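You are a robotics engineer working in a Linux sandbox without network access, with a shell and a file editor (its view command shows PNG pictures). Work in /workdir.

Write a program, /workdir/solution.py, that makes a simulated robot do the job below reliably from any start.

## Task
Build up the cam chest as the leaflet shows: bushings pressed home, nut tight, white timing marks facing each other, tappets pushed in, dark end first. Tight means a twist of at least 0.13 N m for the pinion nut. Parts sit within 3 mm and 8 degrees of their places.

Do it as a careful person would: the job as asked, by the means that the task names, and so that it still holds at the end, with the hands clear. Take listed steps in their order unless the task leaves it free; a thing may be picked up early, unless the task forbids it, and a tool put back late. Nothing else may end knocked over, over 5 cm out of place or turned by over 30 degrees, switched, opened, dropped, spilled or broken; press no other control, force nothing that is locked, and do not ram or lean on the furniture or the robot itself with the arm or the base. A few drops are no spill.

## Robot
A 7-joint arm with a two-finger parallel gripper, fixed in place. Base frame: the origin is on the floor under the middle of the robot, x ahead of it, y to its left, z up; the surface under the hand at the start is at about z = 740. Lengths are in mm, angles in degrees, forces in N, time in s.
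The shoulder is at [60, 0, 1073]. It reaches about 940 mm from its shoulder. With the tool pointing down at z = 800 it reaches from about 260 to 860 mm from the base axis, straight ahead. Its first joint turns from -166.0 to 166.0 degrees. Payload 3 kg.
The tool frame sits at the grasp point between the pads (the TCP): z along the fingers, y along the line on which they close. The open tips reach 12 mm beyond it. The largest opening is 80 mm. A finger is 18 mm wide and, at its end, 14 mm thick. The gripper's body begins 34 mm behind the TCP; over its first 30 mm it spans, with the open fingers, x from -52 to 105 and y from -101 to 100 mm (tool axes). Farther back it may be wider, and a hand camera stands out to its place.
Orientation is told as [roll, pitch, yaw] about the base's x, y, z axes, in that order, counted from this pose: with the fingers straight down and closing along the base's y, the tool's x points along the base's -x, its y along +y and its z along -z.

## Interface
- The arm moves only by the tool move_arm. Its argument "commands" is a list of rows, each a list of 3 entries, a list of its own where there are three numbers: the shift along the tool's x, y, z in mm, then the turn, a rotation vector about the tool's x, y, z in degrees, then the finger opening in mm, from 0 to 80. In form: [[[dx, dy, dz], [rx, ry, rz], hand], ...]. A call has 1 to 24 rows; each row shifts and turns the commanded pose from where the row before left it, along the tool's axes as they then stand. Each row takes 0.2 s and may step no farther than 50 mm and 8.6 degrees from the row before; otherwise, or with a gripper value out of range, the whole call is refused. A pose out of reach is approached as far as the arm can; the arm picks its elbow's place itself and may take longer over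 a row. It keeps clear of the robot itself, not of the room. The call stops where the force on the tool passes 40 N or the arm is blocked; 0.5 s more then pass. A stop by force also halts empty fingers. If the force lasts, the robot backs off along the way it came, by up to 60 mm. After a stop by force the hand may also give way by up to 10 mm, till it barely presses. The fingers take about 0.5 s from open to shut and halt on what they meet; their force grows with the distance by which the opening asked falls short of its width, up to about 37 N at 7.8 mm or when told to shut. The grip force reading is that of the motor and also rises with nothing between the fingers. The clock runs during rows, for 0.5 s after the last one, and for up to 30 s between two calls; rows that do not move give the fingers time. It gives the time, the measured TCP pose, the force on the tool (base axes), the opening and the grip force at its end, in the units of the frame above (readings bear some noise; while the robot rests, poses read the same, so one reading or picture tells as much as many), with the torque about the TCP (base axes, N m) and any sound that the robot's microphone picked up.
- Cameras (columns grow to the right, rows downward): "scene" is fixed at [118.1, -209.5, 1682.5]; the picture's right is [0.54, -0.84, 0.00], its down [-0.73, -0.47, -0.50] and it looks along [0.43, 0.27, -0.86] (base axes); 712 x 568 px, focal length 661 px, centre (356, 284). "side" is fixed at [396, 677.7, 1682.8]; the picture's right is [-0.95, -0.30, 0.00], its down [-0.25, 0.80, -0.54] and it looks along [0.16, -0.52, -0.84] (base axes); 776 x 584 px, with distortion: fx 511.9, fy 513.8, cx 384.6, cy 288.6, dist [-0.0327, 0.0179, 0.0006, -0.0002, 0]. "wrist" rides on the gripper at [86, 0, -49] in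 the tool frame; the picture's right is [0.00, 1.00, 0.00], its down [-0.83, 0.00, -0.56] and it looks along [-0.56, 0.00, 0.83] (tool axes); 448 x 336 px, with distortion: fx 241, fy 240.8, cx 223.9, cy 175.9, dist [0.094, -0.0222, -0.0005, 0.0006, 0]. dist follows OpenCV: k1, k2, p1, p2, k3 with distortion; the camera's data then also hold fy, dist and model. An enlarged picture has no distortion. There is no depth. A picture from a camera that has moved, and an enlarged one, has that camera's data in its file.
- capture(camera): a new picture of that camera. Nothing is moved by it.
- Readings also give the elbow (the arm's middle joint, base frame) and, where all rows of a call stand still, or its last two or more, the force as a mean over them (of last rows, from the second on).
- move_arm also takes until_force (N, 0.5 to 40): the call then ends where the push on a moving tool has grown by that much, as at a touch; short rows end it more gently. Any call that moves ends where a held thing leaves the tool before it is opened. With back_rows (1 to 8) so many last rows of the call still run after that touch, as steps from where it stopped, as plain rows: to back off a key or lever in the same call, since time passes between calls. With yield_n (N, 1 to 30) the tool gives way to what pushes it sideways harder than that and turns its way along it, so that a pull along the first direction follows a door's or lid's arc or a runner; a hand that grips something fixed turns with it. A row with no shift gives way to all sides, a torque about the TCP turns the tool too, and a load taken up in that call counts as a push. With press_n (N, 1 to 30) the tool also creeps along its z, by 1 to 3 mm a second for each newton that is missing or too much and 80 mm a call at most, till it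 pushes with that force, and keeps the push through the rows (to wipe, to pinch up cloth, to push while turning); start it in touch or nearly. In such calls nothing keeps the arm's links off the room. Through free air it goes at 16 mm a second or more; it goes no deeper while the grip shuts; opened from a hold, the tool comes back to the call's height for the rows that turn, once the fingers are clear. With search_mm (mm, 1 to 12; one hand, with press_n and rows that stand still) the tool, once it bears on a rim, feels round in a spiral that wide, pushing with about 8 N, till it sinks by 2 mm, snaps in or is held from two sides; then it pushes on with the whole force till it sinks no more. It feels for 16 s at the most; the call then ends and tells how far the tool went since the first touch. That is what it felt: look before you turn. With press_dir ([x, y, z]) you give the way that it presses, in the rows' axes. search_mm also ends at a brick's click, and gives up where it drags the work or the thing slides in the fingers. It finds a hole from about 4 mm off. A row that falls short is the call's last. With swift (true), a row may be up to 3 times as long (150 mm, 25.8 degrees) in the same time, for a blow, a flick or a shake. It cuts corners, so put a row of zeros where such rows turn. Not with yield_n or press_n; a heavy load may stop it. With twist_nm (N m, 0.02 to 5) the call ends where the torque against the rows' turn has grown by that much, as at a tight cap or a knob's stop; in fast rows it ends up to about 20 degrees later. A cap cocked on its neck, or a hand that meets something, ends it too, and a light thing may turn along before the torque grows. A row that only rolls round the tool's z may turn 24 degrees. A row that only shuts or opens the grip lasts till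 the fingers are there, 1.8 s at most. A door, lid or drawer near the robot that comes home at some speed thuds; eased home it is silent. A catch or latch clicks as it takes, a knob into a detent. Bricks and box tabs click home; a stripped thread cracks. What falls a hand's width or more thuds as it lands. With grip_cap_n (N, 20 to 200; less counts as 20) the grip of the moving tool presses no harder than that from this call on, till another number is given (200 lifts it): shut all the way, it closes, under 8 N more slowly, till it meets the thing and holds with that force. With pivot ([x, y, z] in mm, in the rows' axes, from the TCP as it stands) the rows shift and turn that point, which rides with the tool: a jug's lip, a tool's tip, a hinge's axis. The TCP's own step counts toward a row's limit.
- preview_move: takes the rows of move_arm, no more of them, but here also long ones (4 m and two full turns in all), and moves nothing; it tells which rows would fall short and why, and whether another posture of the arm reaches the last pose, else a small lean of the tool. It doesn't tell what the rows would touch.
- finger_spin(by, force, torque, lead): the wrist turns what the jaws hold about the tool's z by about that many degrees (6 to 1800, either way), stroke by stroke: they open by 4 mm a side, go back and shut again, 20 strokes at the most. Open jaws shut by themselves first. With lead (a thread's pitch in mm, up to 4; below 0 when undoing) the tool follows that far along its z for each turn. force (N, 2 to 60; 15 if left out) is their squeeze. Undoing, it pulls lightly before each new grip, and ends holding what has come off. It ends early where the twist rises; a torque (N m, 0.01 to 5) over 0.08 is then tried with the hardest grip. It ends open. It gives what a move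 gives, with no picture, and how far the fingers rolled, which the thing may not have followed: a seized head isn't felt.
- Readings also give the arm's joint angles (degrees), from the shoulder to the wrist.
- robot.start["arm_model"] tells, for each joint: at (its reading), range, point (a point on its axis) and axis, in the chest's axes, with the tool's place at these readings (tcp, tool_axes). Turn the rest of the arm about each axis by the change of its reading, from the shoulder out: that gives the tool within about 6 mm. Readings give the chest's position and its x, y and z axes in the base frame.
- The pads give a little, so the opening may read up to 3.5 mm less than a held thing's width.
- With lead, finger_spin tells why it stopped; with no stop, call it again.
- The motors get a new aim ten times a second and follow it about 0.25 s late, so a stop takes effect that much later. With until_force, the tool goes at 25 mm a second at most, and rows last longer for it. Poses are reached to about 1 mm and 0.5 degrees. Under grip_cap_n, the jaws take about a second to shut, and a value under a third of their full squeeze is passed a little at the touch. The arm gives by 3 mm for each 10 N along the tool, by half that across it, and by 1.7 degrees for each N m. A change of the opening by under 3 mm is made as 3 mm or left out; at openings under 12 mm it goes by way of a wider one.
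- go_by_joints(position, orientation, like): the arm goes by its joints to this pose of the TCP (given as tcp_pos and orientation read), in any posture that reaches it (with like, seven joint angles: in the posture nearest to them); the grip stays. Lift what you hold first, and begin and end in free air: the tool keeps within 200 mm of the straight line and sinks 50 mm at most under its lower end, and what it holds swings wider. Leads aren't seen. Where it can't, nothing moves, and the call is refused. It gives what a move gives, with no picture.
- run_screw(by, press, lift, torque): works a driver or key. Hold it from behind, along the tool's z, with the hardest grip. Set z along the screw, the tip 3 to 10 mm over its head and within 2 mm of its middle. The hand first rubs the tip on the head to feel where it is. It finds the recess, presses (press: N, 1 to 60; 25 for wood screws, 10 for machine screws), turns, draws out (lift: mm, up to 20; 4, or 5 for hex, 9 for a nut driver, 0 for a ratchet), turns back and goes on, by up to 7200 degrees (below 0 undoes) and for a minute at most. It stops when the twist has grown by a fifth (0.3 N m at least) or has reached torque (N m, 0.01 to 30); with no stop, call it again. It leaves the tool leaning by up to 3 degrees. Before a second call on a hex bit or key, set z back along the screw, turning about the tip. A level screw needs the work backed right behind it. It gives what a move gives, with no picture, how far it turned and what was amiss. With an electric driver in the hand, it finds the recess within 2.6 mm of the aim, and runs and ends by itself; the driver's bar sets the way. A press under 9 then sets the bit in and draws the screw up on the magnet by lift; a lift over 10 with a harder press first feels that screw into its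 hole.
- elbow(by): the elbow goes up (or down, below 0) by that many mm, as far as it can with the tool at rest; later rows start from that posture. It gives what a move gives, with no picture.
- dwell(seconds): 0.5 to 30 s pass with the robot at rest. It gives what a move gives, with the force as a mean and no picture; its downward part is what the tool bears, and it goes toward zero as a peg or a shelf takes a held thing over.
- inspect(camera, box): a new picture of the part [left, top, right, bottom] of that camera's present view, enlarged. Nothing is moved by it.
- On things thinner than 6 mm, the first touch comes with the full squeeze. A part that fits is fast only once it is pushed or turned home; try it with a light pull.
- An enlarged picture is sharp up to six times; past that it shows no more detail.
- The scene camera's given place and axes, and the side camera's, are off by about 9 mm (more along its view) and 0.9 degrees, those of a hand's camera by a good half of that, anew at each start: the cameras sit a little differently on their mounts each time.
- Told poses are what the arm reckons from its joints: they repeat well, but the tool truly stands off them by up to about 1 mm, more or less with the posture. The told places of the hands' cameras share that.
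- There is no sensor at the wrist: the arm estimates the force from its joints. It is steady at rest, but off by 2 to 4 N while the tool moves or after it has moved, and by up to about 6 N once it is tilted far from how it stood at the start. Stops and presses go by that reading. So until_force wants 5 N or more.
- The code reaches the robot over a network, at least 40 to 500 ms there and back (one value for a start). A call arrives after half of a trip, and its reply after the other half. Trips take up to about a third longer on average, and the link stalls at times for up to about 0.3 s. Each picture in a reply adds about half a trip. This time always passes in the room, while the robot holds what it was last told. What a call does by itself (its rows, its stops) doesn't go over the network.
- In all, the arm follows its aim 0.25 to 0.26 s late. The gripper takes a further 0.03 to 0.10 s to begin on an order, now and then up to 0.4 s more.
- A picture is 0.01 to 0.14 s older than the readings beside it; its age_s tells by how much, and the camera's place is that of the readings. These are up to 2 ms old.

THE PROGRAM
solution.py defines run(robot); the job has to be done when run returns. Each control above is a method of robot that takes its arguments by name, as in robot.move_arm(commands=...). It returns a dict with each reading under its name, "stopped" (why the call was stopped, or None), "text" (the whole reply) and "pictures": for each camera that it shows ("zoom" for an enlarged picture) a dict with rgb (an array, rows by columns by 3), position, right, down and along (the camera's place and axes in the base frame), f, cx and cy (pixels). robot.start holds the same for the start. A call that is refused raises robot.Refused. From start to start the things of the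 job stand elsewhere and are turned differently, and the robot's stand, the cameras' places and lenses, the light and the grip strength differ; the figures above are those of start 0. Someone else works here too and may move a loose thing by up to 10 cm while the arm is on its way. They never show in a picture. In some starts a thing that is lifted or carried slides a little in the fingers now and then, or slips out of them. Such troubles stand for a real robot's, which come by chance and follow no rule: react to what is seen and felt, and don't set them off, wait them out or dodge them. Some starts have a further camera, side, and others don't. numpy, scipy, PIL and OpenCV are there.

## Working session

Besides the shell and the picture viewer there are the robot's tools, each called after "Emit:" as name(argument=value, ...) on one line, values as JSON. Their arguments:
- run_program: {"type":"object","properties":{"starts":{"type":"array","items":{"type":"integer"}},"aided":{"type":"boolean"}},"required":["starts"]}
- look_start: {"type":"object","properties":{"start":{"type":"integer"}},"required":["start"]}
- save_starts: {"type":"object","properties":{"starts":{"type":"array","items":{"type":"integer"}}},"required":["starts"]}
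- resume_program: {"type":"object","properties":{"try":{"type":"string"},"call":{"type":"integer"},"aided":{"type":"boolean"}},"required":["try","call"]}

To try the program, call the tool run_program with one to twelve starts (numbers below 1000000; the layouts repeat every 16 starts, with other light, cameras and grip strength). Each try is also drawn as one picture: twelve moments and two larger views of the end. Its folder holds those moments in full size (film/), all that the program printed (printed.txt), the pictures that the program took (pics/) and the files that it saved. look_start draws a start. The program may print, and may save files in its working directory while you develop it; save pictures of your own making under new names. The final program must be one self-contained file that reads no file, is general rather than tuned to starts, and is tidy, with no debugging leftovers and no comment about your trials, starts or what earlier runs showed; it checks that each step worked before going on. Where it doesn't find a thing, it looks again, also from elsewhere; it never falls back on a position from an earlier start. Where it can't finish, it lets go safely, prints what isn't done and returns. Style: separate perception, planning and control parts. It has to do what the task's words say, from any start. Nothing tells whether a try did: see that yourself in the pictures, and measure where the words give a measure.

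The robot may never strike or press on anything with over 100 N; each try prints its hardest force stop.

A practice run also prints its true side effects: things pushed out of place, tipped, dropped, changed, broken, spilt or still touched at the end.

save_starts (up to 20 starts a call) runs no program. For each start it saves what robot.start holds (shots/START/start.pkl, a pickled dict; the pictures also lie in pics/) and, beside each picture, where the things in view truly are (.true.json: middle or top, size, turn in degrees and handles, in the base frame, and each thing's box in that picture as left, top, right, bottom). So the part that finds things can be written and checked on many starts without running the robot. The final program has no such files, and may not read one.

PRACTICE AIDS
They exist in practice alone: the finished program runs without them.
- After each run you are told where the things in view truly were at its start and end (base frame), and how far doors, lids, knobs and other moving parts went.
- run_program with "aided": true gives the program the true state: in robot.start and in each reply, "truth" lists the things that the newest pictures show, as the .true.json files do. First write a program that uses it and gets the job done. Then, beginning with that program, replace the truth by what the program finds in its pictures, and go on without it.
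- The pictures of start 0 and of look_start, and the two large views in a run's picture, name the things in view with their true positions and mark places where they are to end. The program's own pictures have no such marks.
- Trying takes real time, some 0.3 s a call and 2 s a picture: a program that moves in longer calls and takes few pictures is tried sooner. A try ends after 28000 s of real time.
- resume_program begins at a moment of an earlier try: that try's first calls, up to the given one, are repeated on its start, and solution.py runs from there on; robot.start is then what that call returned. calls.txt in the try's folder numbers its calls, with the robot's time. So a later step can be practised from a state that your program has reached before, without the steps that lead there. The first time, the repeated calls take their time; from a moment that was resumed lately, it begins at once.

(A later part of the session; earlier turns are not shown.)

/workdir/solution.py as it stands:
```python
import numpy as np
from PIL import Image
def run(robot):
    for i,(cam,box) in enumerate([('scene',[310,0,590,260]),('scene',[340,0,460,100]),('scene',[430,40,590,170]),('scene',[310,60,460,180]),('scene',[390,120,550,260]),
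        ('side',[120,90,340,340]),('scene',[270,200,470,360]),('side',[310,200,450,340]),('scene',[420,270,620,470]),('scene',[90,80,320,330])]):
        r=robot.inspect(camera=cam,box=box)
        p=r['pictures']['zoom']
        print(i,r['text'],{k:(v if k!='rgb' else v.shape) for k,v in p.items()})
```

View /workdir/runs/002_start0/pics/001_zoom.png

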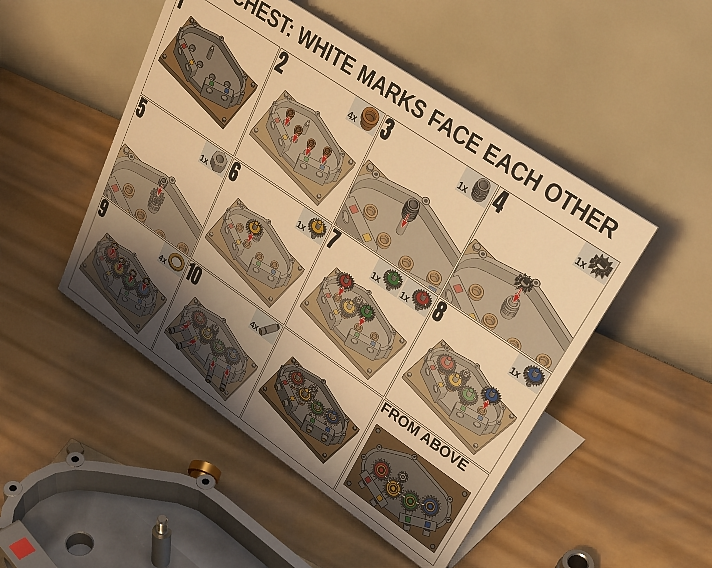

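View /workdir/runs/002_start0/pics/002_zoom.png

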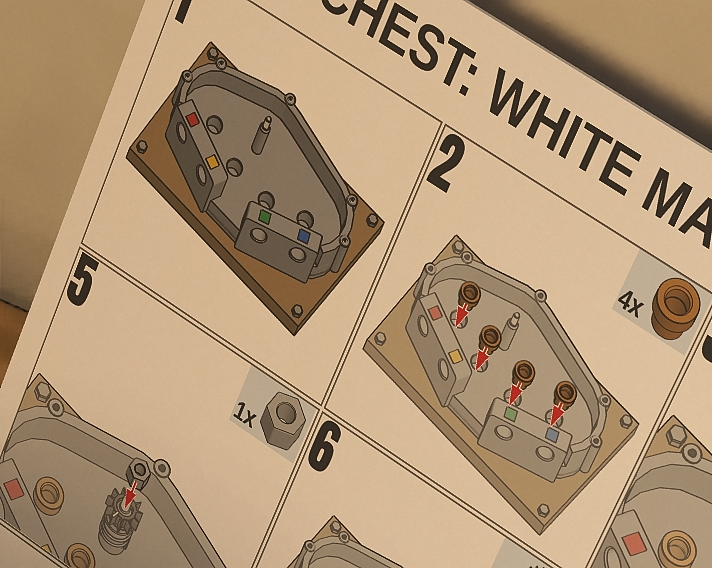

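View /workdir/runs/002_start0/pics/003_zoom.png

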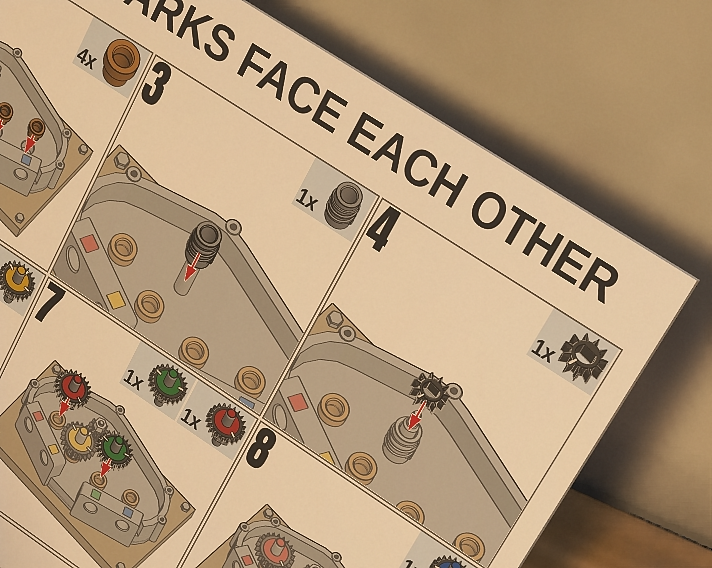

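View /workdir/runs/002_start0/pics/004_zoom.png

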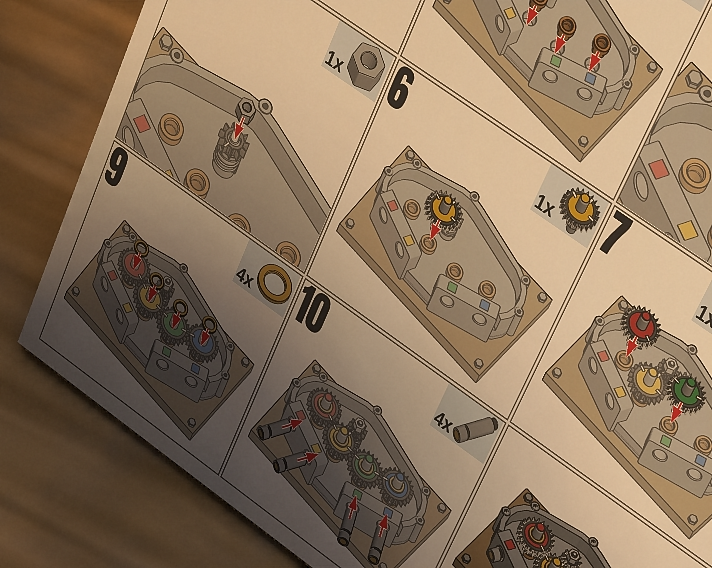

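View /workdir/runs/002_start0/pics/005_zoom.png

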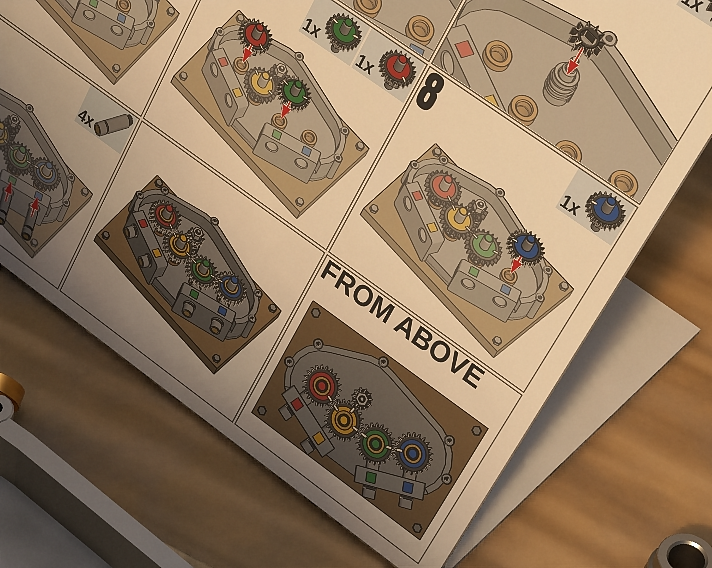

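View /workdir/runs/002_start0/pics/007_zoom.png

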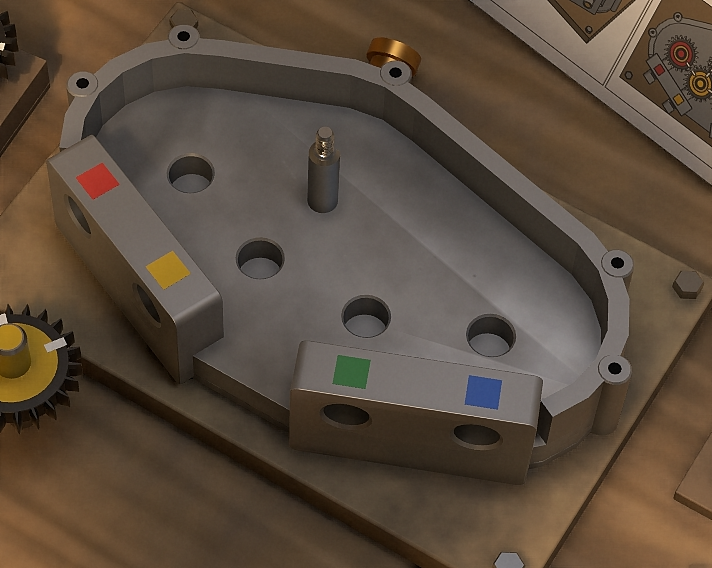

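View /workdir/runs/002_start0/pics/009_zoom.png

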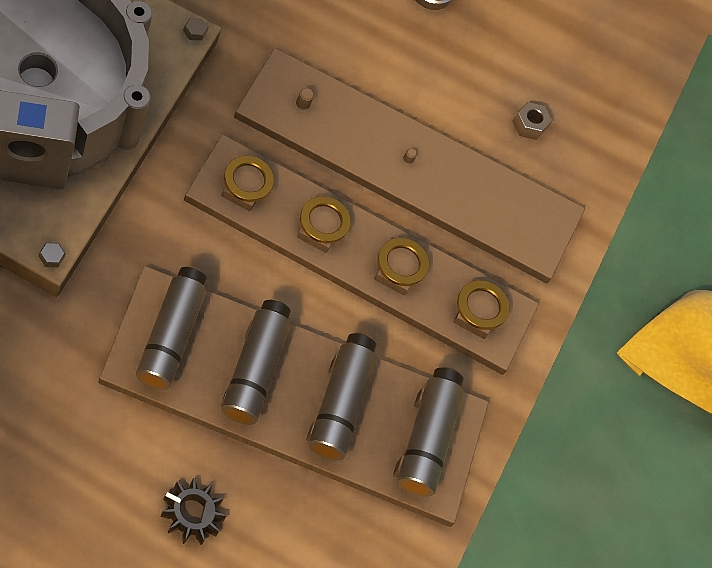

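View /workdir/runs/002_start0/pics/010_zoom.png

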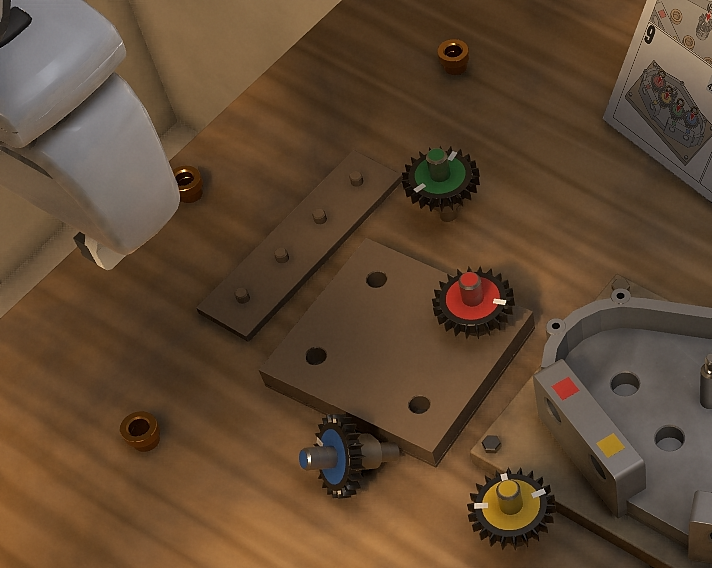

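View /workdir/pics/m_scene_0.png

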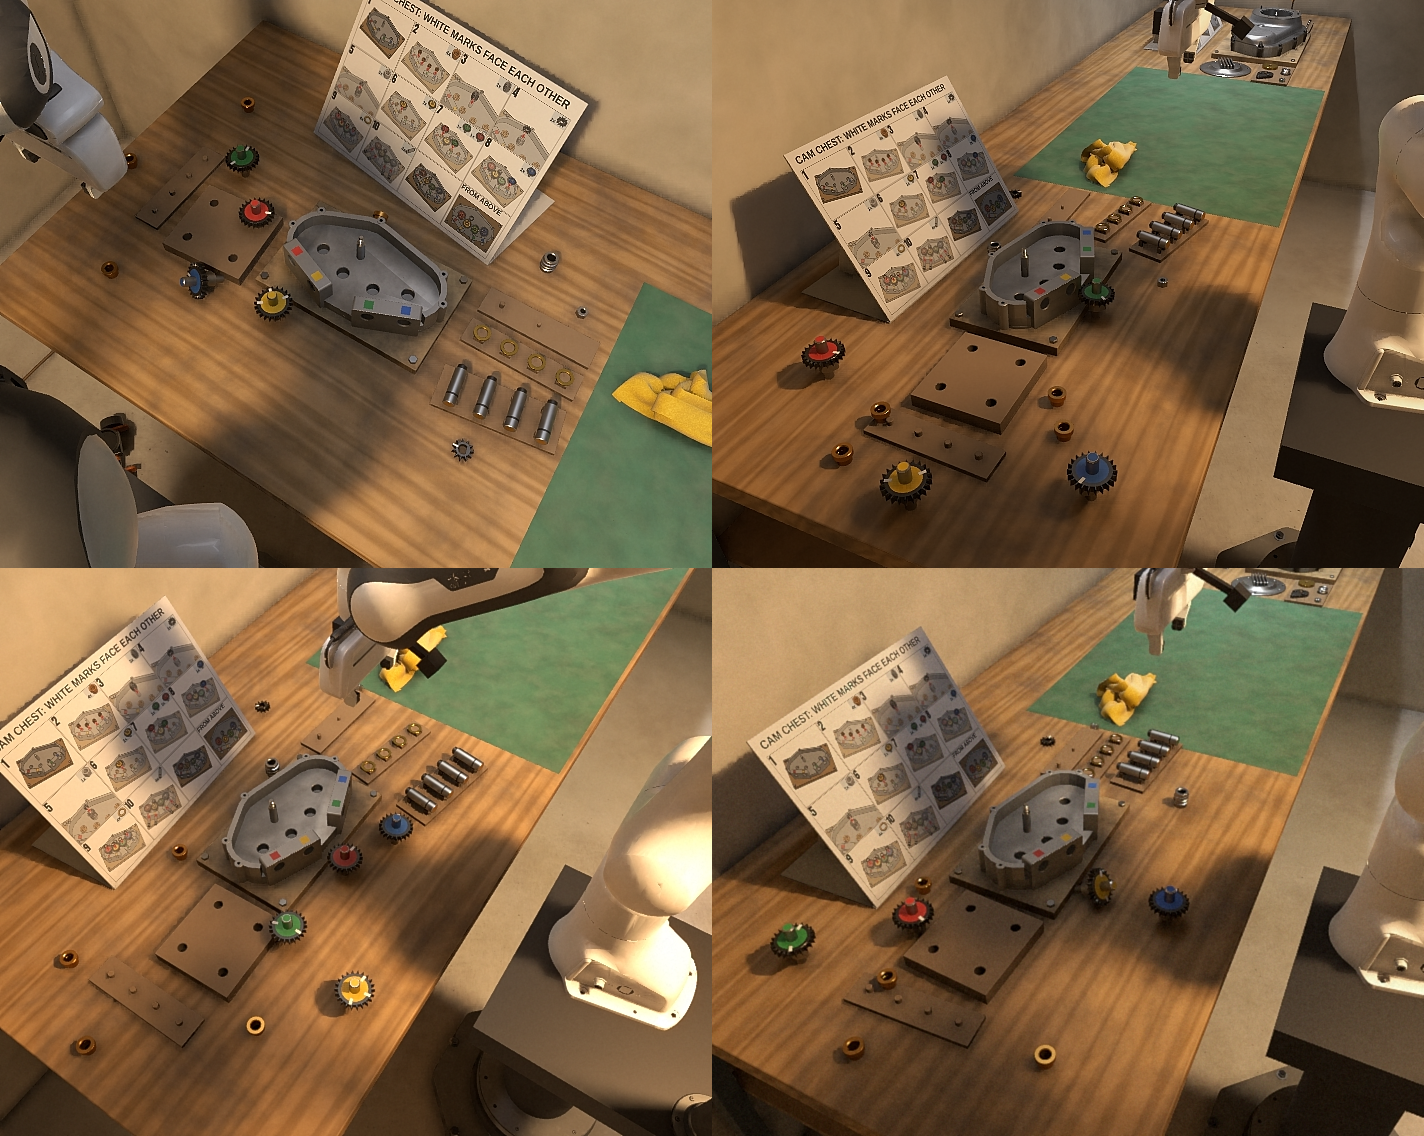

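View /workdir/pics/m_scene_1.png

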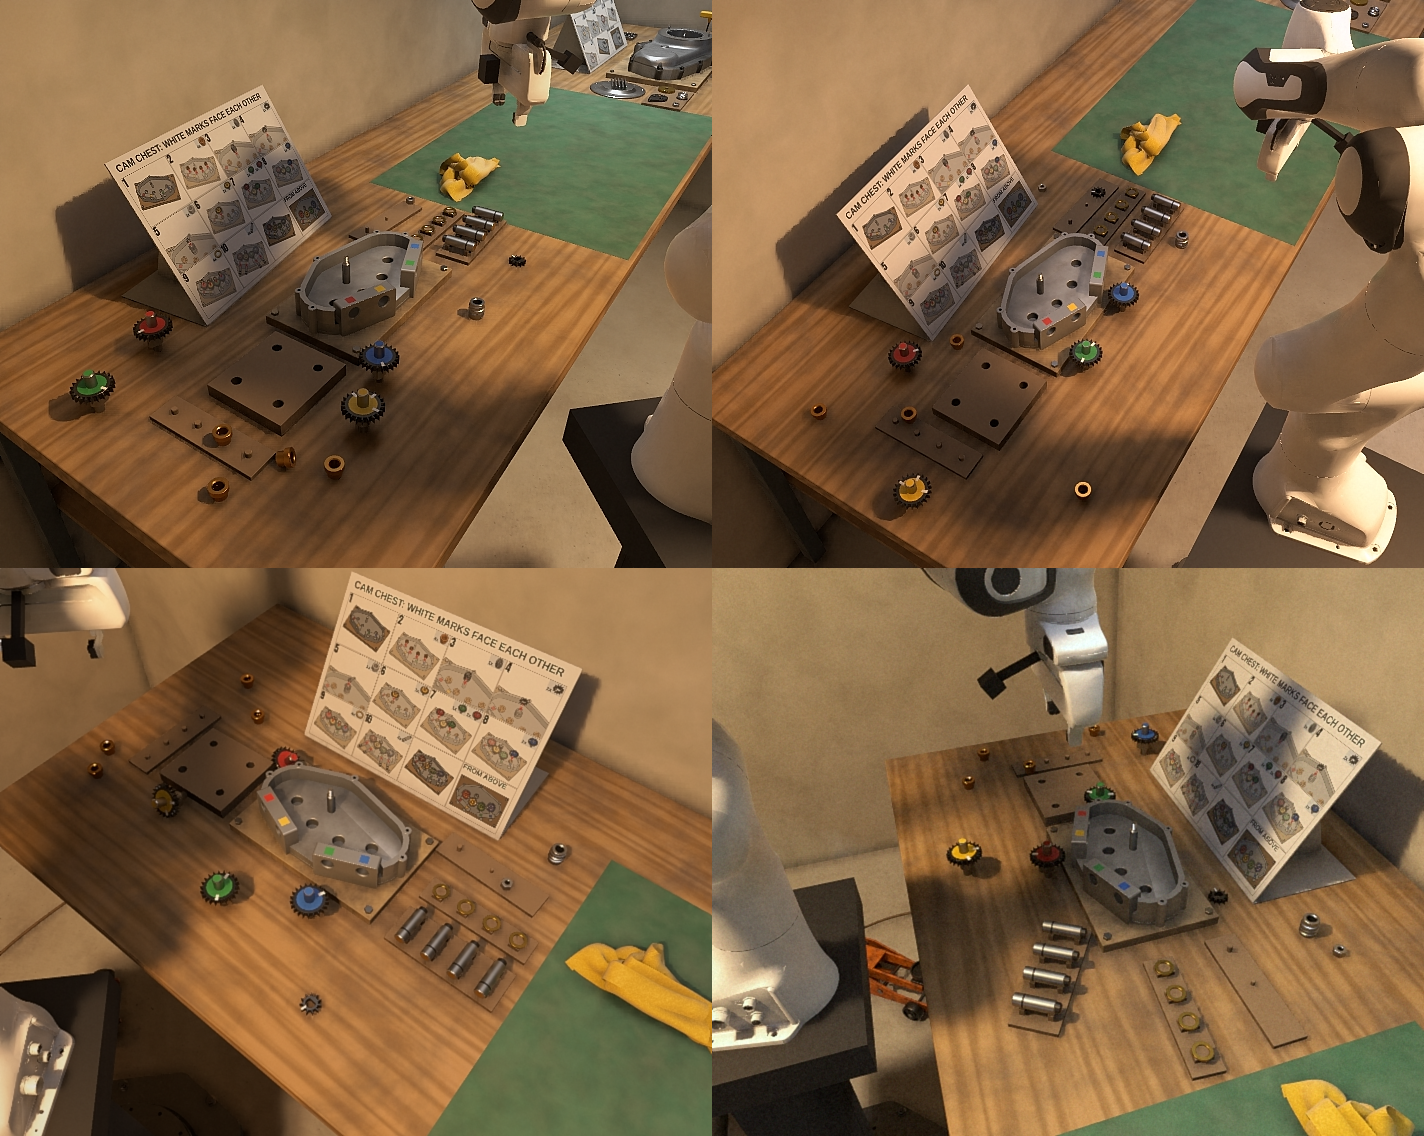

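View /workdir/pics/m_scene_2.png

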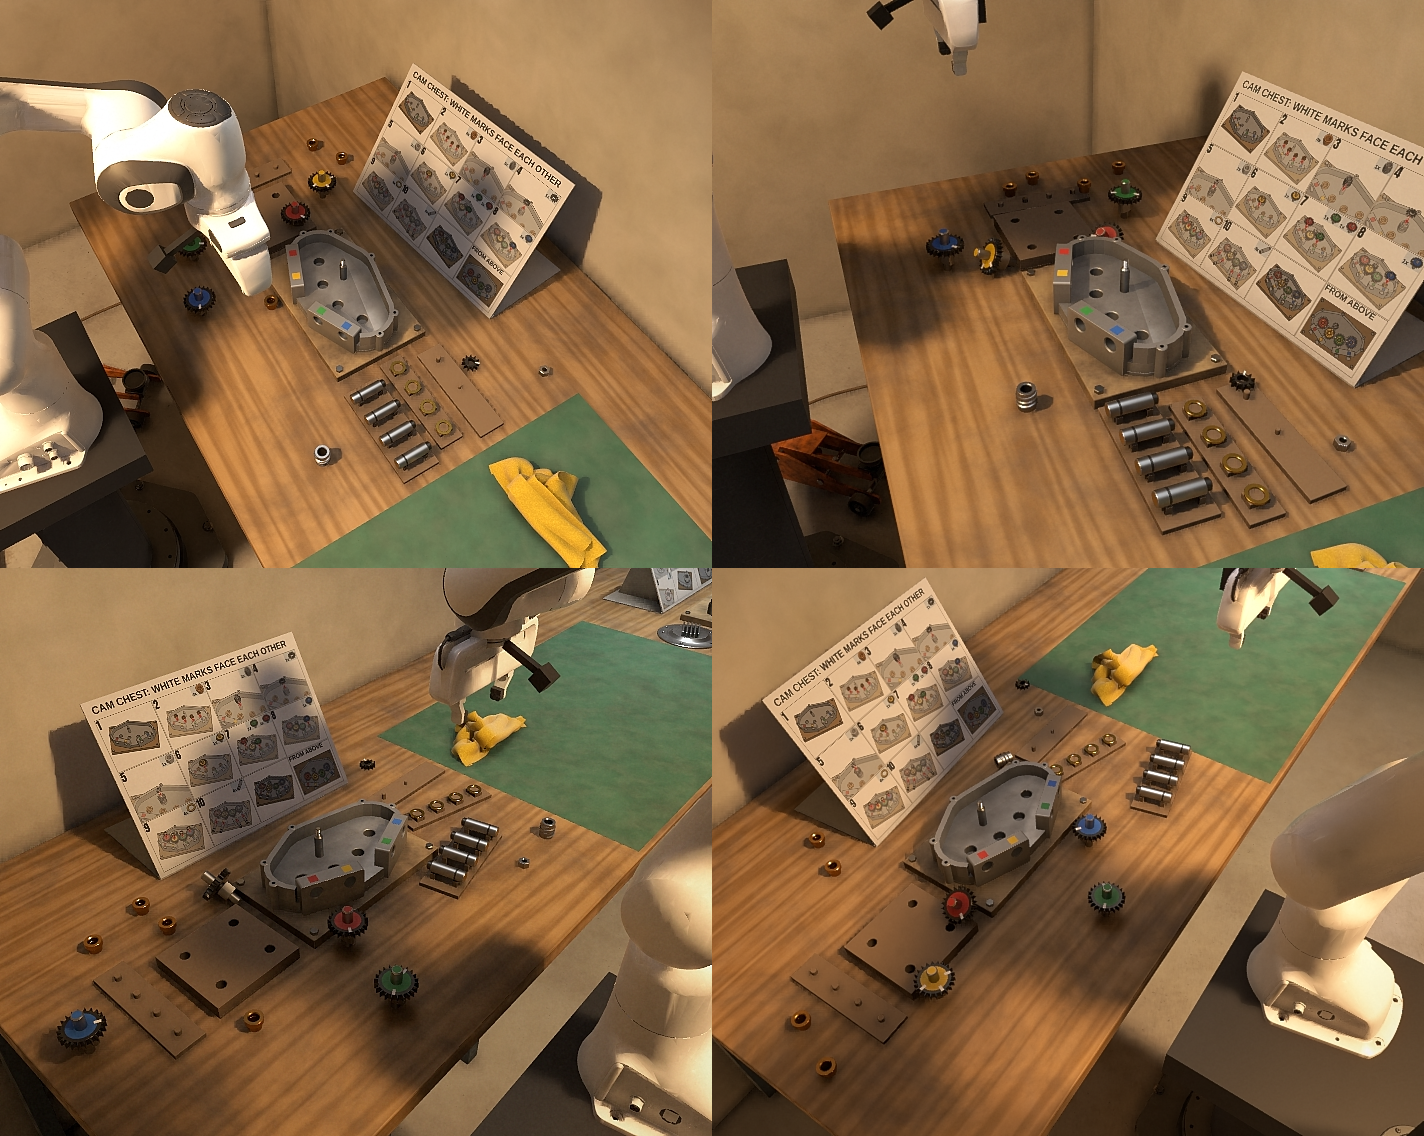

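View /workdir/pics/m_scene_3.png

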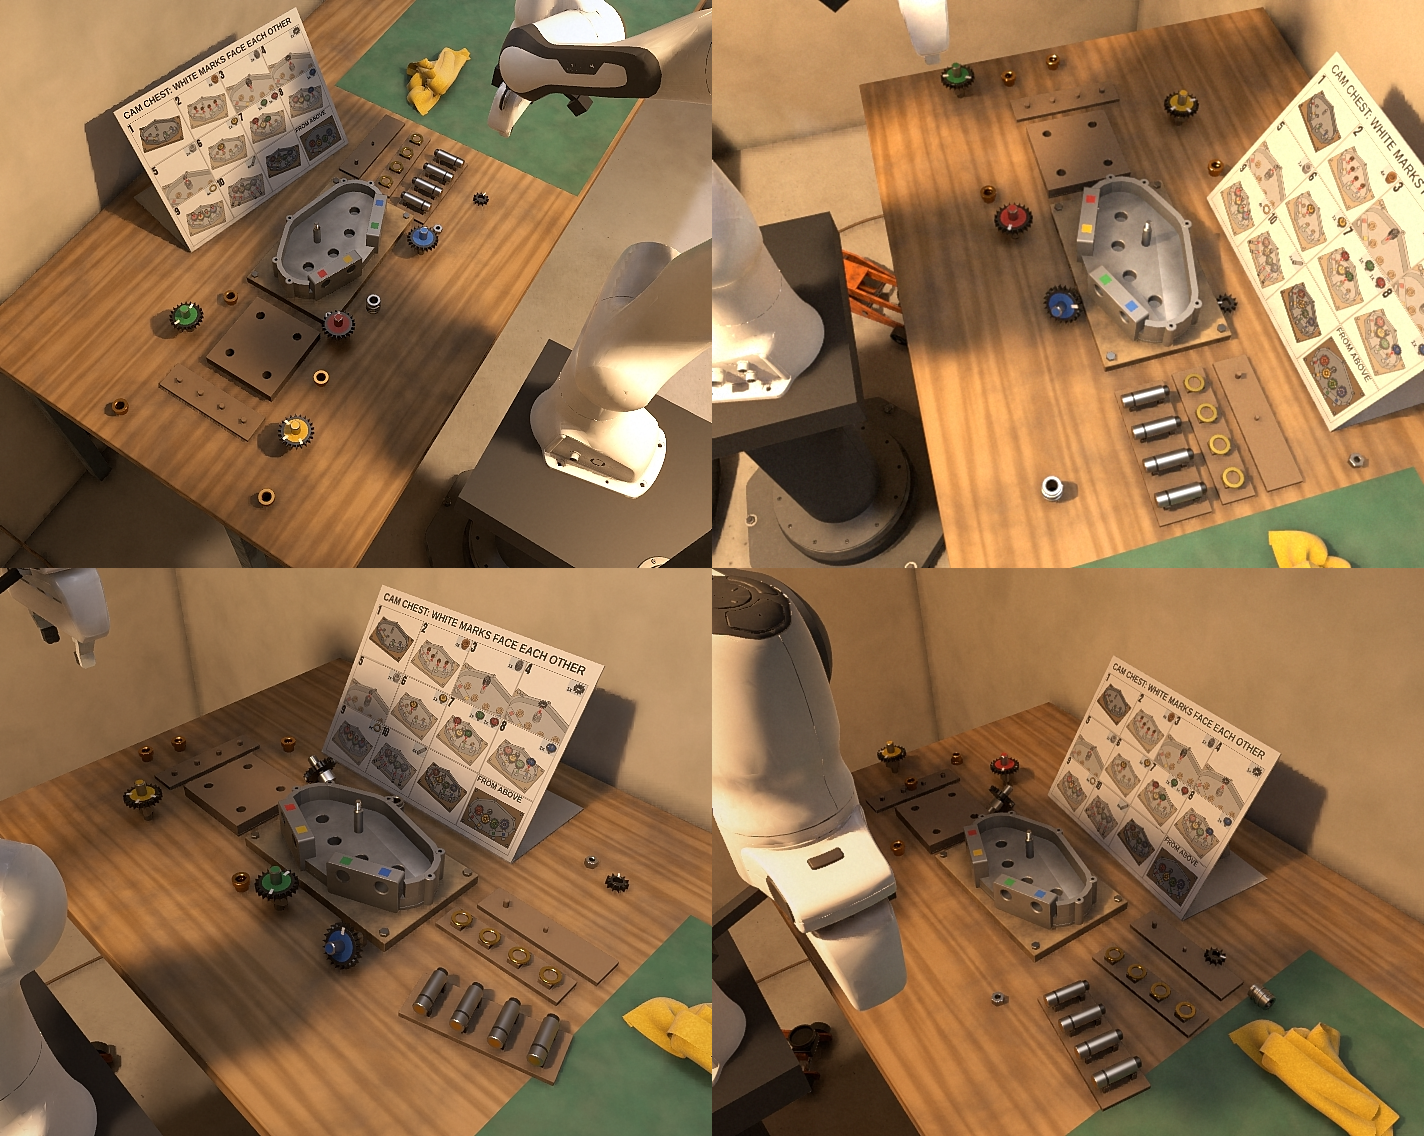

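```bash
cd /workdir; python3 - <<'E'
import json,glob,pickle
for s in range(16):
    T={}
    for f in glob.glob(f'/workdir/shots/{s}/pics/*.true.json'):
        for t in json.load(open(f))['things']:
            T[(t['name'],tuple(t['centre']))]=t
    out=[]
    seen=set()
    for k,t in sorted(T.items()):
        n=t['name'].split()[0] if 'oil' not in t['name'] else 'worm'
        if n in('brass','tappet'):
            if n in seen: continue
            seen.add(n)
        c=t['centre']
        out.append(f"{n}({c[0]:.0f},{c[1]:.0f},{c[2]:.0f}"+(f" T{t['tilt']}" if t['tilt'] and n!='tappet' else '')+(f" y{t['yaw']:.0f}" if n in('brass','tappet') else '')+")")
    print(s,' '.join(out))
for s in range(16):
    d=pickle.load(open(f'/workdir/shots/{s}/start.pkl','rb'))
    w=d['pictures']['wrist']
    import numpy as np
    print(s, (w['position']-d['tcp_pos']).round(1), w['along'], w['right'], w['f'],w.get('fy'),w['cx'],w['cy'],w.get('dist'),w['rgb'].shape, d['pictures']['scene']['position'], d['pictures']['scene']['f'])
E
```

```text
0 blue(455,285,763 T60) brass(616,-274,757 y-90) bronze(394,430,750) bronze(586,560,750) green(680,372,776) worm(793,-171,755) pinion(440,-195,745) red(596,278,781) tappet(514,-142,768 y-81) yellow(473,156,776)
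1 blue(363,390,776) brass(546,-338,757 y-101) bronze(432,314,750) bronze(668,388,758) green(488,51,776) worm(724,-41,755) pinion(804,-279,745) red(794,343,776) tappet(429,-314,768 y-104) yellow(556,488,776)
2 blue(435,-9,776) brass(541,-260,757 y-99) bronze(612,549,750) bronze(730,221,750) green(474,248,776) worm(715,-22,755) pinion(843,-153,745) red(472,93,776) tappet(413,-236,768 y-100) yellow(330,279,776)
3 blue(352,101,776) brass(616,-324,757 y-90) bronze(406,387,750) bronze(720,202,750) green(795,396,776) worm(429,-188,755) pinion(746,-269,745) red(675,283,776) tappet(526,-354,768 y-94) yellow(470,99,763 T60)
4 blue(417,-237,776) brass(171,-700,757 y-135) bronze(507,-78,750) bronze(652,-70,750) green(821,-248,776) worm(225,-363,755) pinion(95,-506,745) red(750,-370,776) tappet(104,-658,768 y-132) yellow(458,-145,776)
5 blue(481,-182,776) brass(616,-474,757 y-90) bronze(673,227,758) bronze(700,54,750) green(473,-27,776) worm(459,-400,755) pinion(680,-439,753) red(745,143,776) tappet(535,-474,768 y-90) yellow(570,341,776)
6 blue(223,-431,776) brass(136,-735,757 y-135) bronze(615,-86,750) bronze(667,-365,750) green(261,-298,776) worm(283,-842,755) pinion(77,-419,745) red(517,-409,772 T36) tappet(78,-678,768 y-135) yellow(465,-209,763 T60)
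7 blue(788,432,776) brass(562,-284,757 y-94) bronze(453,527,750) bronze(531,433,758) green(616,241,781 T2) worm(814,-140,755) pinion(721,-30,745) red(478,112,776) tappet(386,-157,768 y-123) yellow(349,163,776)
8 blue(367,84,776) brass(608,-310,757 y-90) bronze(519,437,750) bronze(800,297,750) green(409,213,776) worm(410,-293,755) pinion(728,-273,745) red(620,175,781) tappet(535,-374,768 y-90) yellow(712,228,776)
9 blue(404,94,776) brass(616,-474,757 y-90) bronze(568,293,750) bronze(698,244,758) green(734,142,776) worm(429,-243,755) pinion(698,-312,753) red(655,32,772 T36) tappet(539,-449,768 y-91) yellow(477,64,763 T60)
10 blue(594,440,776) brass(565,-368,757 y-103) bronze(465,272,750) bronze(697,241,750) green(350,120,776) worm(398,-353,755) pinion(787,-313,745) red(476,79,776) tappet(452,-129,768 y-78) yellow(693,139,763 T60)
11 blue(460,-49,776) brass(569,-294,757 y-106) bronze(536,495,750) bronze(856,213,750) green(359,60,776) worm(710,-131,753 T90) pinion(828,-355,745) red(544,194,774 T31) tappet(416,-198,768 y-77) yellow(487,322,776)
12 blue(454,-170,776) brass(600,-277,757 y-87) bronze(460,167,750) bronze(693,120,750) green(718,208,776) worm(464,-10,755) pinion(418,-351,745) red(484,76,776) tappet(518,-302,768 y-90) yellow(431,280,776)
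13 blue(480,-66,763 T60) brass(616,-374,757 y-90) bronze(416,171,750) bronze(599,445,750) green(419,417,776) worm(390,-325,755) pinion(712,-123,745) red(440,86,776) tappet(543,-378,768 y-90) yellow(772,245,776)
14 blue(466,-52,763 T60) brass(611,-119,757 y-88) bronze(445,147,750) bronze(583,524,750) green(459,79,776) worm(724,114,755) pinion(833,-219,745) red(695,256,763 T60) tappet(488,-176,768 y-73) yellow(433,383,776)
15 blue(458,428,776) brass(602,-252,757 y-86) bronze(387,134,750) bronze(580,349,758) green(684,184,763 T60) worm(714,-437,753 T90) pinion(719,-346,753) red(745,252,776) tappet(470,-407,768 y-101) yellow(586,440,776)
0 [-86.   -0.3  48.7] [ 5.627e-01  6.000e-04 -8.267e-01] [-0.003   1.     -0.0014] 241.0 240.8 223.9 175.9 [ 0.094  -0.0222 -0.0005  0.0006  0.    ] (336, 448, 3) [ 118.1 -209.5 1682.5] 661.3
1 [-85.9  -0.1  48.7] [ 0.563   0.0019 -0.8264] [2.0e-04 1.0e+00 2.4e-03] 241.0 240.8 223.9 175.9 [ 0.094  -0.0222 -0.0005  0.0006  0.    ] (336, 448, 3) [ 196.7  881.5 1417.9] 677.7
2 [-86.2  -0.1  48.8] [ 5.626e-01 -7.000e-04 -8.267e-01] [1.4e-03 1.0e+00 2.0e-04] 241.0 240.8 223.9 175.9 [ 0.094  -0.0222 -0.0005  0.0006  0.    ] (336, 448, 3) [ 118.7  596.  1673.7] 648.9
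3 [-85.9   0.1  48.9] [ 5.622e-01 -2.000e-04 -8.270e-01] [ 2.e-04  1.e+00 -0.e+00] 241.0 240.8 223.9 175.9 [ 0.094  -0.0222 -0.0005  0.0006  0.    ] (336, 448, 3) [ 190.1  765.7 1482.6] 659.5
4 [-86.   -0.3  48.1] [ 0.5637  0.002  -0.826 ] [-0.0053  1.     -0.0011] 241.0 240.8 223.9 175.9 [ 0.094  -0.0222 -0.0005  0.0006  0.    ] (336, 448, 3) [ 564.8  444.3 1396.5] 647.7
5 [-85.7   0.3  48.6] [ 5.632e-01 -3.000e-04 -8.263e-01] [7.e-04 1.e+00 2.e-04] 241.0 240.8 223.9 175.9 [ 0.094  -0.0222 -0.0005  0.0006  0.    ] (336, 448, 3) [  81.4  692.9 1890.8] 780.3
6 [-86.2   0.2  48.8] [ 0.5614  0.001  -0.8275] [-0.      1.      0.0012] 241.0 240.8 223.9 175.9 [ 0.094  -0.0222 -0.0005  0.0006  0.    ] (336, 448, 3) [-272.5 -428.2 1619. ] 633.0
7 [-85.9   0.   48.5] [ 5.631e-01 -4.000e-04 -8.264e-01] [ 3.e-04  1.e+00 -2.e-04] 241.0 240.8 223.9 175.9 [ 0.094  -0.0222 -0.0005  0.0006  0.    ] (336, 448, 3) [ 267.5 -659.1 1438.2] 626.5
8 [-85.9   0.   48.8] [ 5.616e-01 -1.000e-04 -8.274e-01] [-1.e-04  1.e+00 -2.e-04] 241.0 240.8 223.9 175.9 [ 0.094  -0.0222 -0.0005  0.0006  0.    ] (336, 448, 3) [ 172.4 -802.7 1942.5] 780.3
9 [-86.4   0.3  48.6] [ 5.638e-01  8.000e-04 -8.260e-01] [7.0e-04 1.0e+00 1.4e-03] 241.0 240.8 223.9 175.9 [ 0.094  -0.0222 -0.0005  0.0006  0.    ] (336, 448, 3) [ 257.5 -880.3 1406. ] 731.7
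10 [-86.   -0.4  48.8] [ 0.5632  0.002  -0.8263] [-2.5e-03  1.0e+00  7.0e-04] 241.0 240.8 223.9 175.9 [ 0.094  -0.0222 -0.0005  0.0006  0.    ] (336, 448, 3) [ -42.4  640.8 1515.9] 724.7
11 [-85.8  -0.2  48.9] [ 0.5623  0.0016 -0.827 ] [-0.001   1.      0.0013] 241.0 240.8 223.9 175.9 [ 0.094  -0.0222 -0.0005  0.0006  0.    ] (336, 448, 3) [  46.2  620.3 1648.5] 681.1
12 [-85.9  -0.1  48.8] [ 5.610e-01 -2.000e-04 -8.279e-01] [-0.e+00  1.e+00 -2.e-04] 241.0 240.8 223.9 175.9 [ 0.094  -0.0222 -0.0005  0.0006  0.    ] (336, 448, 3) [  92.8  648.9 1954.6] 769.1
13 [-86.4  -0.2  48.6] [ 5.614e-01 -5.000e-04 -8.276e-01] [1.8e-03 1.0e+00 6.0e-04] 241.0 240.8 223.9 175.9 [ 0.094  -0.0222 -0.0005  0.0006  0.    ] (336, 448, 3) [ 340.2 -617.5 1705.2] 754.0
14 [-86.   -0.1  48.6] [ 0.5638  0.0029 -0.8259] [-0.0026  1.      0.0017] 241.0 240.8 223.9 175.9 [ 0.094  -0.0222 -0.0005  0.0006  0.    ] (336, 448, 3) [  60.1 -510.8 1453. ] 714.7
15 [-86.   -0.1  48.5] [ 0.5613 -0.0012 -0.8276] [-2.0e-04  1.0e+00 -1.6e-03] 241.0 240.8 223.9 175.9 [ 0.094  -0.0222 -0.0005  0.0006  0.    ] (336, 448, 3) [ 143.3 -729.  1488.5] 656.0
```

Emit:
save_starts(starts=[16,17,18,19,20,32,48,1000])

```text
shots/16: start.pkl, pics/000_scene.true.json, pics/000_wrist.true.json, pics/000_side.true.json
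shots/17: start.pkl, pics/000_scene.true.json, pics/000_wrist.true.json, pics/000_side.true.json
shots/18: start.pkl, pics/000_scene.true.json, pics/000_wrist.true.json, pics/000_side.true.json
shots/19: start.pkl, pics/000_scene.true.json, pics/000_wrist.true.json, pics/000_side.true.json
shots/20: start.pkl, pics/000_scene.true.json, pics/000_wrist.true.json, pics/000_side.true.json
shots/32: start.pkl, pics/000_scene.true.json, pics/000_wrist.true.json, pics/000_side.true.json
shots/48: start.pkl, pics/000_scene.true.json, pics/000_wrist.true.json, pics/000_side.true.json
shots/1000: start.pkl, pics/000_scene.true.json, pics/000_wrist.true.json, pics/000_side.true.json
```

```bash
mkdir -p /workdir/dev /workdir/src; cd /workdir
cat > dev/base0.py <<'E'
import time, pickle
import numpy as np, cv2
from scipy.spatial.transform import Rotation as Rot
DOWN=np.diag([-1.,1,-1])
def rz(a): return Rot.from_euler('z',a,degrees=True).as_matrix()
def ry(a): return Rot.from_euler('y',a,degrees=True).as_matrix()
def rx(a): return Rot.from_euler('x',a,degrees=True).as_matrix()
class Arm:
    def __init__(s,robot):
        s.r=robot; s.take(robot.start); s.grip=s.last['opening']; s.log=[]
    def take(s,rep):
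        s.last=rep; s.p=np.array(rep['tcp_pos'],float); s.R=Rot.from_euler('xyz',rep['orientation'],degrees=True).as_matrix()@DOWN
        return rep
    def go(s,p,R=None,grip=None,step=45,turn=8,**kw):
        R=s.R if R is None else R
        if grip is not None: s.grip=grip
        d=np.array(p,float)-s.p; rv=Rot.from_matrix(s.R.T@R).as_rotvec(degrees=True)
        n=int(max(1,np.ceil(np.linalg.norm(d)/step),np.ceil(np.linalg.norm(rv)/turn)))
        rows=[];Rc=s.R.copy()
        for i in range(n):
            rows.append([(Rc.T@d/n).tolist(),(rv/n).tolist(),float(min(80,s.grip))]); Rc=Rc@Rot.from_rotvec(rv/n,degrees=True).as_matrix()
        for i in range(0,n,24):
            rep=s.take(s.r.move_arm(commands=rows[i:i+24],**kw))
            if rep['stopped']: print('STOP',rep['stopped']); break
        return rep
    def shot(s,tag,cam='wrist',box=None):
        rep=s.r.capture(camera=cam) if box is None else s.r.inspect(camera=cam,box=[float(b) for b in box])
        pic=list(rep['pictures'].values())[0]
        s.log.append(dict(tag=tag,cam=cam,box=box,pic=pic,p=s.p.copy(),R=s.R.copy(),q=s.last['joint angles'],truth=rep.get('truth')))
        return rep
    def px(s,P):
        c=s.p+s.R@[86,0,-48.7]; A=np.array([[0,1,0],[-.8268,0,-.5625],[-.5625,0,.8268]])@s.R.T
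        v=A@(np.array(P)-c); return np.array([223.9,175.9])+241*v[:2]/v[2]
    def zoom(s,tag,P,k):
        u,v=s.px(P); w,h=224/k,168/k
        u=np.clip(u,w,448-w); v=np.clip(v,h,336-h)
        return s.shot(tag,'wrist',[u-w,v-h,u+w,v+h])
    def fzoom(s,tag,cam,P,k):
        c=s.r.start['pictures'][cam]; v=np.array([c['right'],c['down'],c['along']])@(np.array(P)-c['position'])
        H,W=c['rgb'].shape[:2]; u,v=np.array([c['cx'],c['cy']])+c['f']*v[:2]/v[2]; w,h=W/2/k,H/2/k
        u=np.clip(u,w,W-w); v=np.clip(v,h,H-h)
        return s.shot(tag,cam,[u-w,v-h,u+w,v+h])
    def view(s,P,dist,yaw,pitch=0):
        R=rz(yaw)@ry(pitch)@DOWN
        c=np.array(P)-dist*(R@[-.5625,0,.8268])
        return s.go(c-R@[86,0,-48.7],R)
    def save(s,name='log.pkl'):
        pickle.dump(s.log,open(name,'wb'))
E
cat dev/base0.py > solution.py; cat >> solution.py <<'E'
def run(robot):
    import os; print(os.getcwd(), os.cpu_count(), [m for m in dir(robot) if not m.startswith('_')])
    a=Arm(robot)
    t=time.time(); rep=a.go([450,50,1000],DOWN); print(time.time()-t, rep['text'], list(rep), list(rep['pictures']))
    print(rep.get('truth'))
    for i in range(4):
        t=time.time(); rep=a.take(robot.move_arm(commands=[[[0,0,0],[0,0,0],80]])); print(time.time()-t,rep['clock'],rep['tcp_pos'],rep['orientation'],rep['contact_force'])
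    for i in range(4):
        rep=a.take(robot.move_arm(commands=[[[0.3,0,0],[0,0,0],80]])); print(rep['clock'],rep['tcp_pos'],rep['orientation'],rep['contact_force'])
    t=time.time(); rep=a.shot('a'); print(time.time()-t,rep['text'],list(rep))
    t=time.time(); rep=a.shot('b','wrist',[0,0,448,336]); print(time.time()-t,rep['text'],list(rep),{k:v for k,v in rep['pictures']['zoom'].items() if k!='rgb'},rep['pictures']['zoom']['rgb'].shape)
    t=time.time(); rep=a.zoom('c',[600,40,770],3); print(time.time()-t,rep['text'],{k:v for k,v in rep['pictures']['zoom'].items() if k!='rgb'},rep['pictures']['zoom']['rgb'].shape)
    t=time.time(); rep=a.shot('d','wrist',[100,100,300,150]); print(time.time()-t,rep['text'],{k:v for k,v in rep['pictures']['zoom'].items() if k!='rgb'},rep['pictures']['zoom']['rgb'].shape)
    print(robot.preview_move(commands=[[[-500,0,200],[0,0,0],80]]))
    print(robot.preview_move(commands=[[[0,0,0],[0,0,170],80]]))
    a.go([420,0,880],DOWN)
    for yaw in (0,60,120,180):
        a.go([420,0,880],rz(yaw)@DOWN, grip=40 if yaw else 80)
        print(a.last['joint angles'],a.last['tcp_pos'],a.last['orientation'],a.last['contact_force'])
        a.fzoom('hand','scene',[420,0,940],2.2); a.fzoom('hand','side',[420,0,940],3.5)
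    a.shot('f40')
    a.save()
E
```

```text
(no output)
```

Emit:
run_program(starts=[1], aided=true)

```text
start 1: the program ran to its end; ended at 21 s after 29 calls; force stops 0; side effects: none; picture: runs/004_start1/film.png
truly, at the start (base frame, mm): red cam gear middle [794.0, 343.0, 776.0], turned -145.0 degrees; yellow cam gear middle [556.0, 488.0, 776.0], turned -129.0 degrees; green cam gear middle [488.0, 51.0, 776.0], turned 120.0 degrees; blue cam gear middle [363.0, 390.0, 776.0], turned -128.0 degrees; oil pump worm middle [724.0, -41.0, 755.0], turned 129.0 degrees; pinion gear middle [804.0, -279.0, 745.0], turned -39.0 degrees; tappet middle [464.0, -180.0, 768.0], turned -104.0 degrees; brass shim middle [572.0, -202.0, 757.0], turned -101.0 degrees; tappet middle [452.0, -225.0, 768.0], turned -104.0 degrees; brass shim middle [563.0, -247.0, 757.0], turned -101.0 degrees; tappet middle [441.0, -269.0, 768.0], turned -104.0 degrees; brass shim middle [555.0, -292.0, 757.0], turned -101.0 degrees; tappet middle [429.0, -314.0, 768.0], turned -104.0 degrees; brass shim middle [546.0, -338.0, 757.0], turned -101.0 degrees; bronze bushing middle [432.0, 314.0, 750.0], turned -54.0 degrees; bronze bushing middle [668.0, 388.0, 758.0], turned 142.0 degrees
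truly, at the end (base frame, mm): red cam gear middle [794.0, 343.0, 776.0], turned -145.0 degrees; yellow cam gear middle [556.0, 488.0, 776.0], turned -129.0 degrees; green cam gear middle [488.0, 51.0, 776.0], turned 120.0 degrees; blue cam gear middle [363.0, 390.0, 776.0], turned -128.0 degrees; oil pump worm middle [724.0, -41.0, 755.0], turned 129.0 degrees; pinion gear middle [804.0, -279.0, 745.0], turned -39.0 degrees; tappet middle [464.0, -180.0, 768.0], turned -104.0 degrees; brass shim middle [572.0, -202.0, 757.0], turned -101.0 degrees; tappet middle [452.0, -225.0, 768.0], turned -104.0 degrees; brass shim middle [563.0, -247.0, 757.0], turned -101.0 degrees; tappet middle [441.0, -269.0, 768.0], turned -104.0 degrees; brass shim middle [555.0, -292.0, 757.0], turned -101.0 degrees; tappet middle [429.0, -314.0, 768.0], turned -104.0 degrees; brass shim middle [546.0, -338.0, 757.0], turned -101.0 degrees; bronze bushing middle [432.0, 314.0, 750.0], turned -54.0 degrees; bronze bushing middle [668.0, 388.0, 758.0], turned 142.0 degrees
ze': [59.0, 59.0, 72.0], 'yaw': -129.0, 'tilt': 0, 'foot_top_z': [740.0, 812.0]}, {'name': 'green cam gear', 'centre': [488.0, 51.0, 776.0], 'size': [59.0, 59.0, 72.0], 'yaw': 120.0, 'tilt': 0, 'foot_top_z': [740.0, 812.0]}, {'name': 'blue cam gear', 'centre': [363.0, 390.0, 776.0], 'size': [59.0, 59.0, 72.0], 'yaw': -128.0, 'tilt': 0, 'foot_top_z': [740.0, 812.0]}, {'name': 'oil pump worm', 'centre': [724.0, -41.0, 755.0], 'size': [27.0, 26.0, 31.0], 'yaw': 129.0, 'tilt': 0, 'foot_top_z': [740.0, 771.0]}, {'name': 'pinion gear', 'centre': [804.0, -279.0, 745.0], 'size': [32.0, 32.0, 10.0], 'yaw': -39.0, 'tilt': 0, 'foot_top_z': [740.0, 750.0]}, {'name': 'tappet', 'centre': [464.0, -180.0, 768.0], 'size': [19.0, 19.0, 66.0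], 'yaw': -104.0, 'tilt': 90, 'foot_top_z': [758.0, 777.0]}, {'name': 'brass shim', 'centre': [572.0, -202.0, 757.0], 'size': [27.0, 26.0, 3.0], 'yaw': -101.0, 'tilt': 0, 'foot_top_z': [756.0, 759.0]}, {'name': 'tappet', 'centre': [452.0, -225.0, 768.0], 'size': [19.0, 19.0, 66.0], 'yaw': -104.0, 'tilt': 90, 'foot_top_z': [758.0, 777.0]}, {'name': 'brass shim', 'centre': [563.0, -247.0, 757.0], 'size': [27.0, 26.0, 3.0], 'yaw': -101.0, 'tilt': 0, 'foot_top_z': [756.0, 759.0]}, {'name': 'tappet', 'centre': [441.0, -269.0, 768.0], 'size': [19.0, 19.0, 66.0], 'yaw': -104.0, 'tilt': 90, 'foot_top_z': [758.0, 777.0]}, {'name': 'brass shim', 'centre': [555.0, -292.0, 757.0], 'size': [27.0, 26.0, 3.0], 'yaw': -101.0, 'tilt': 0, 'foot_top_z': [756.0, 759.0]}, {'name': 'tappet', 'centre': [429.0, -314.0, 768.0], 'size': [19.0, 19.0, 66.0], 'yaw': -104.0, 'tilt': 90, 'foot_top_z': [758.0, 777.0]}, {'name': 'brass shim', 'centre': [546.0, -338.0, 757.0], 'size': [27.0, 26.0, 3.0], 'yaw': -101.0, 'tilt': 0, 'foot_top_z': [756.0, 759.0]}, {'name': 'bronze bushing', 'centre': [432.0, 314.0, 750.0], 'size': [26.0, 25.0, 20.0], 'yaw': -54.0, 'tilt': 0, 'foot_top_z': [740.0, 760.0]}, {'name': 'bronze bushing', 'centre': [668.0, 388.0, 758.0], 'size': [26.0, 25.0, 20.0], 'yaw': 142.0, 'tilt': 0, 'foot_top_z': [748.0, 768.0]}], 'pictures': {}}
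[24.6, -9.9, -27.0, 163.2, -11.0, 25.8, 7.6] [420.8, -0.2, 880.3] [-0.3, -0.1, 0.3] [-0.6, -0.8, 0.0]
[34.7, -11.1, -38.3, 163.3, -15.9, 26.1, -48.9] [419.6, 0.8, 879.9] [-0.2, 0.0, 60.2] [-0.1, -0.1, 0.8]
[42.6, -12.5, -47.3, 162.9, -20.4, 27.0, -105.6] [420.1, 0.1, 880.1] [-0.1, 0.0, 119.9] [0.8, -0.1, -0.2]
[53.7, -15.8, -60.3, 162.1, -28.4, 29.2, -160.1] [419.9, -0.6, 880.1] [-0.2, -0.3, 179.8] [-0.1, -0.1, -0.4]
```

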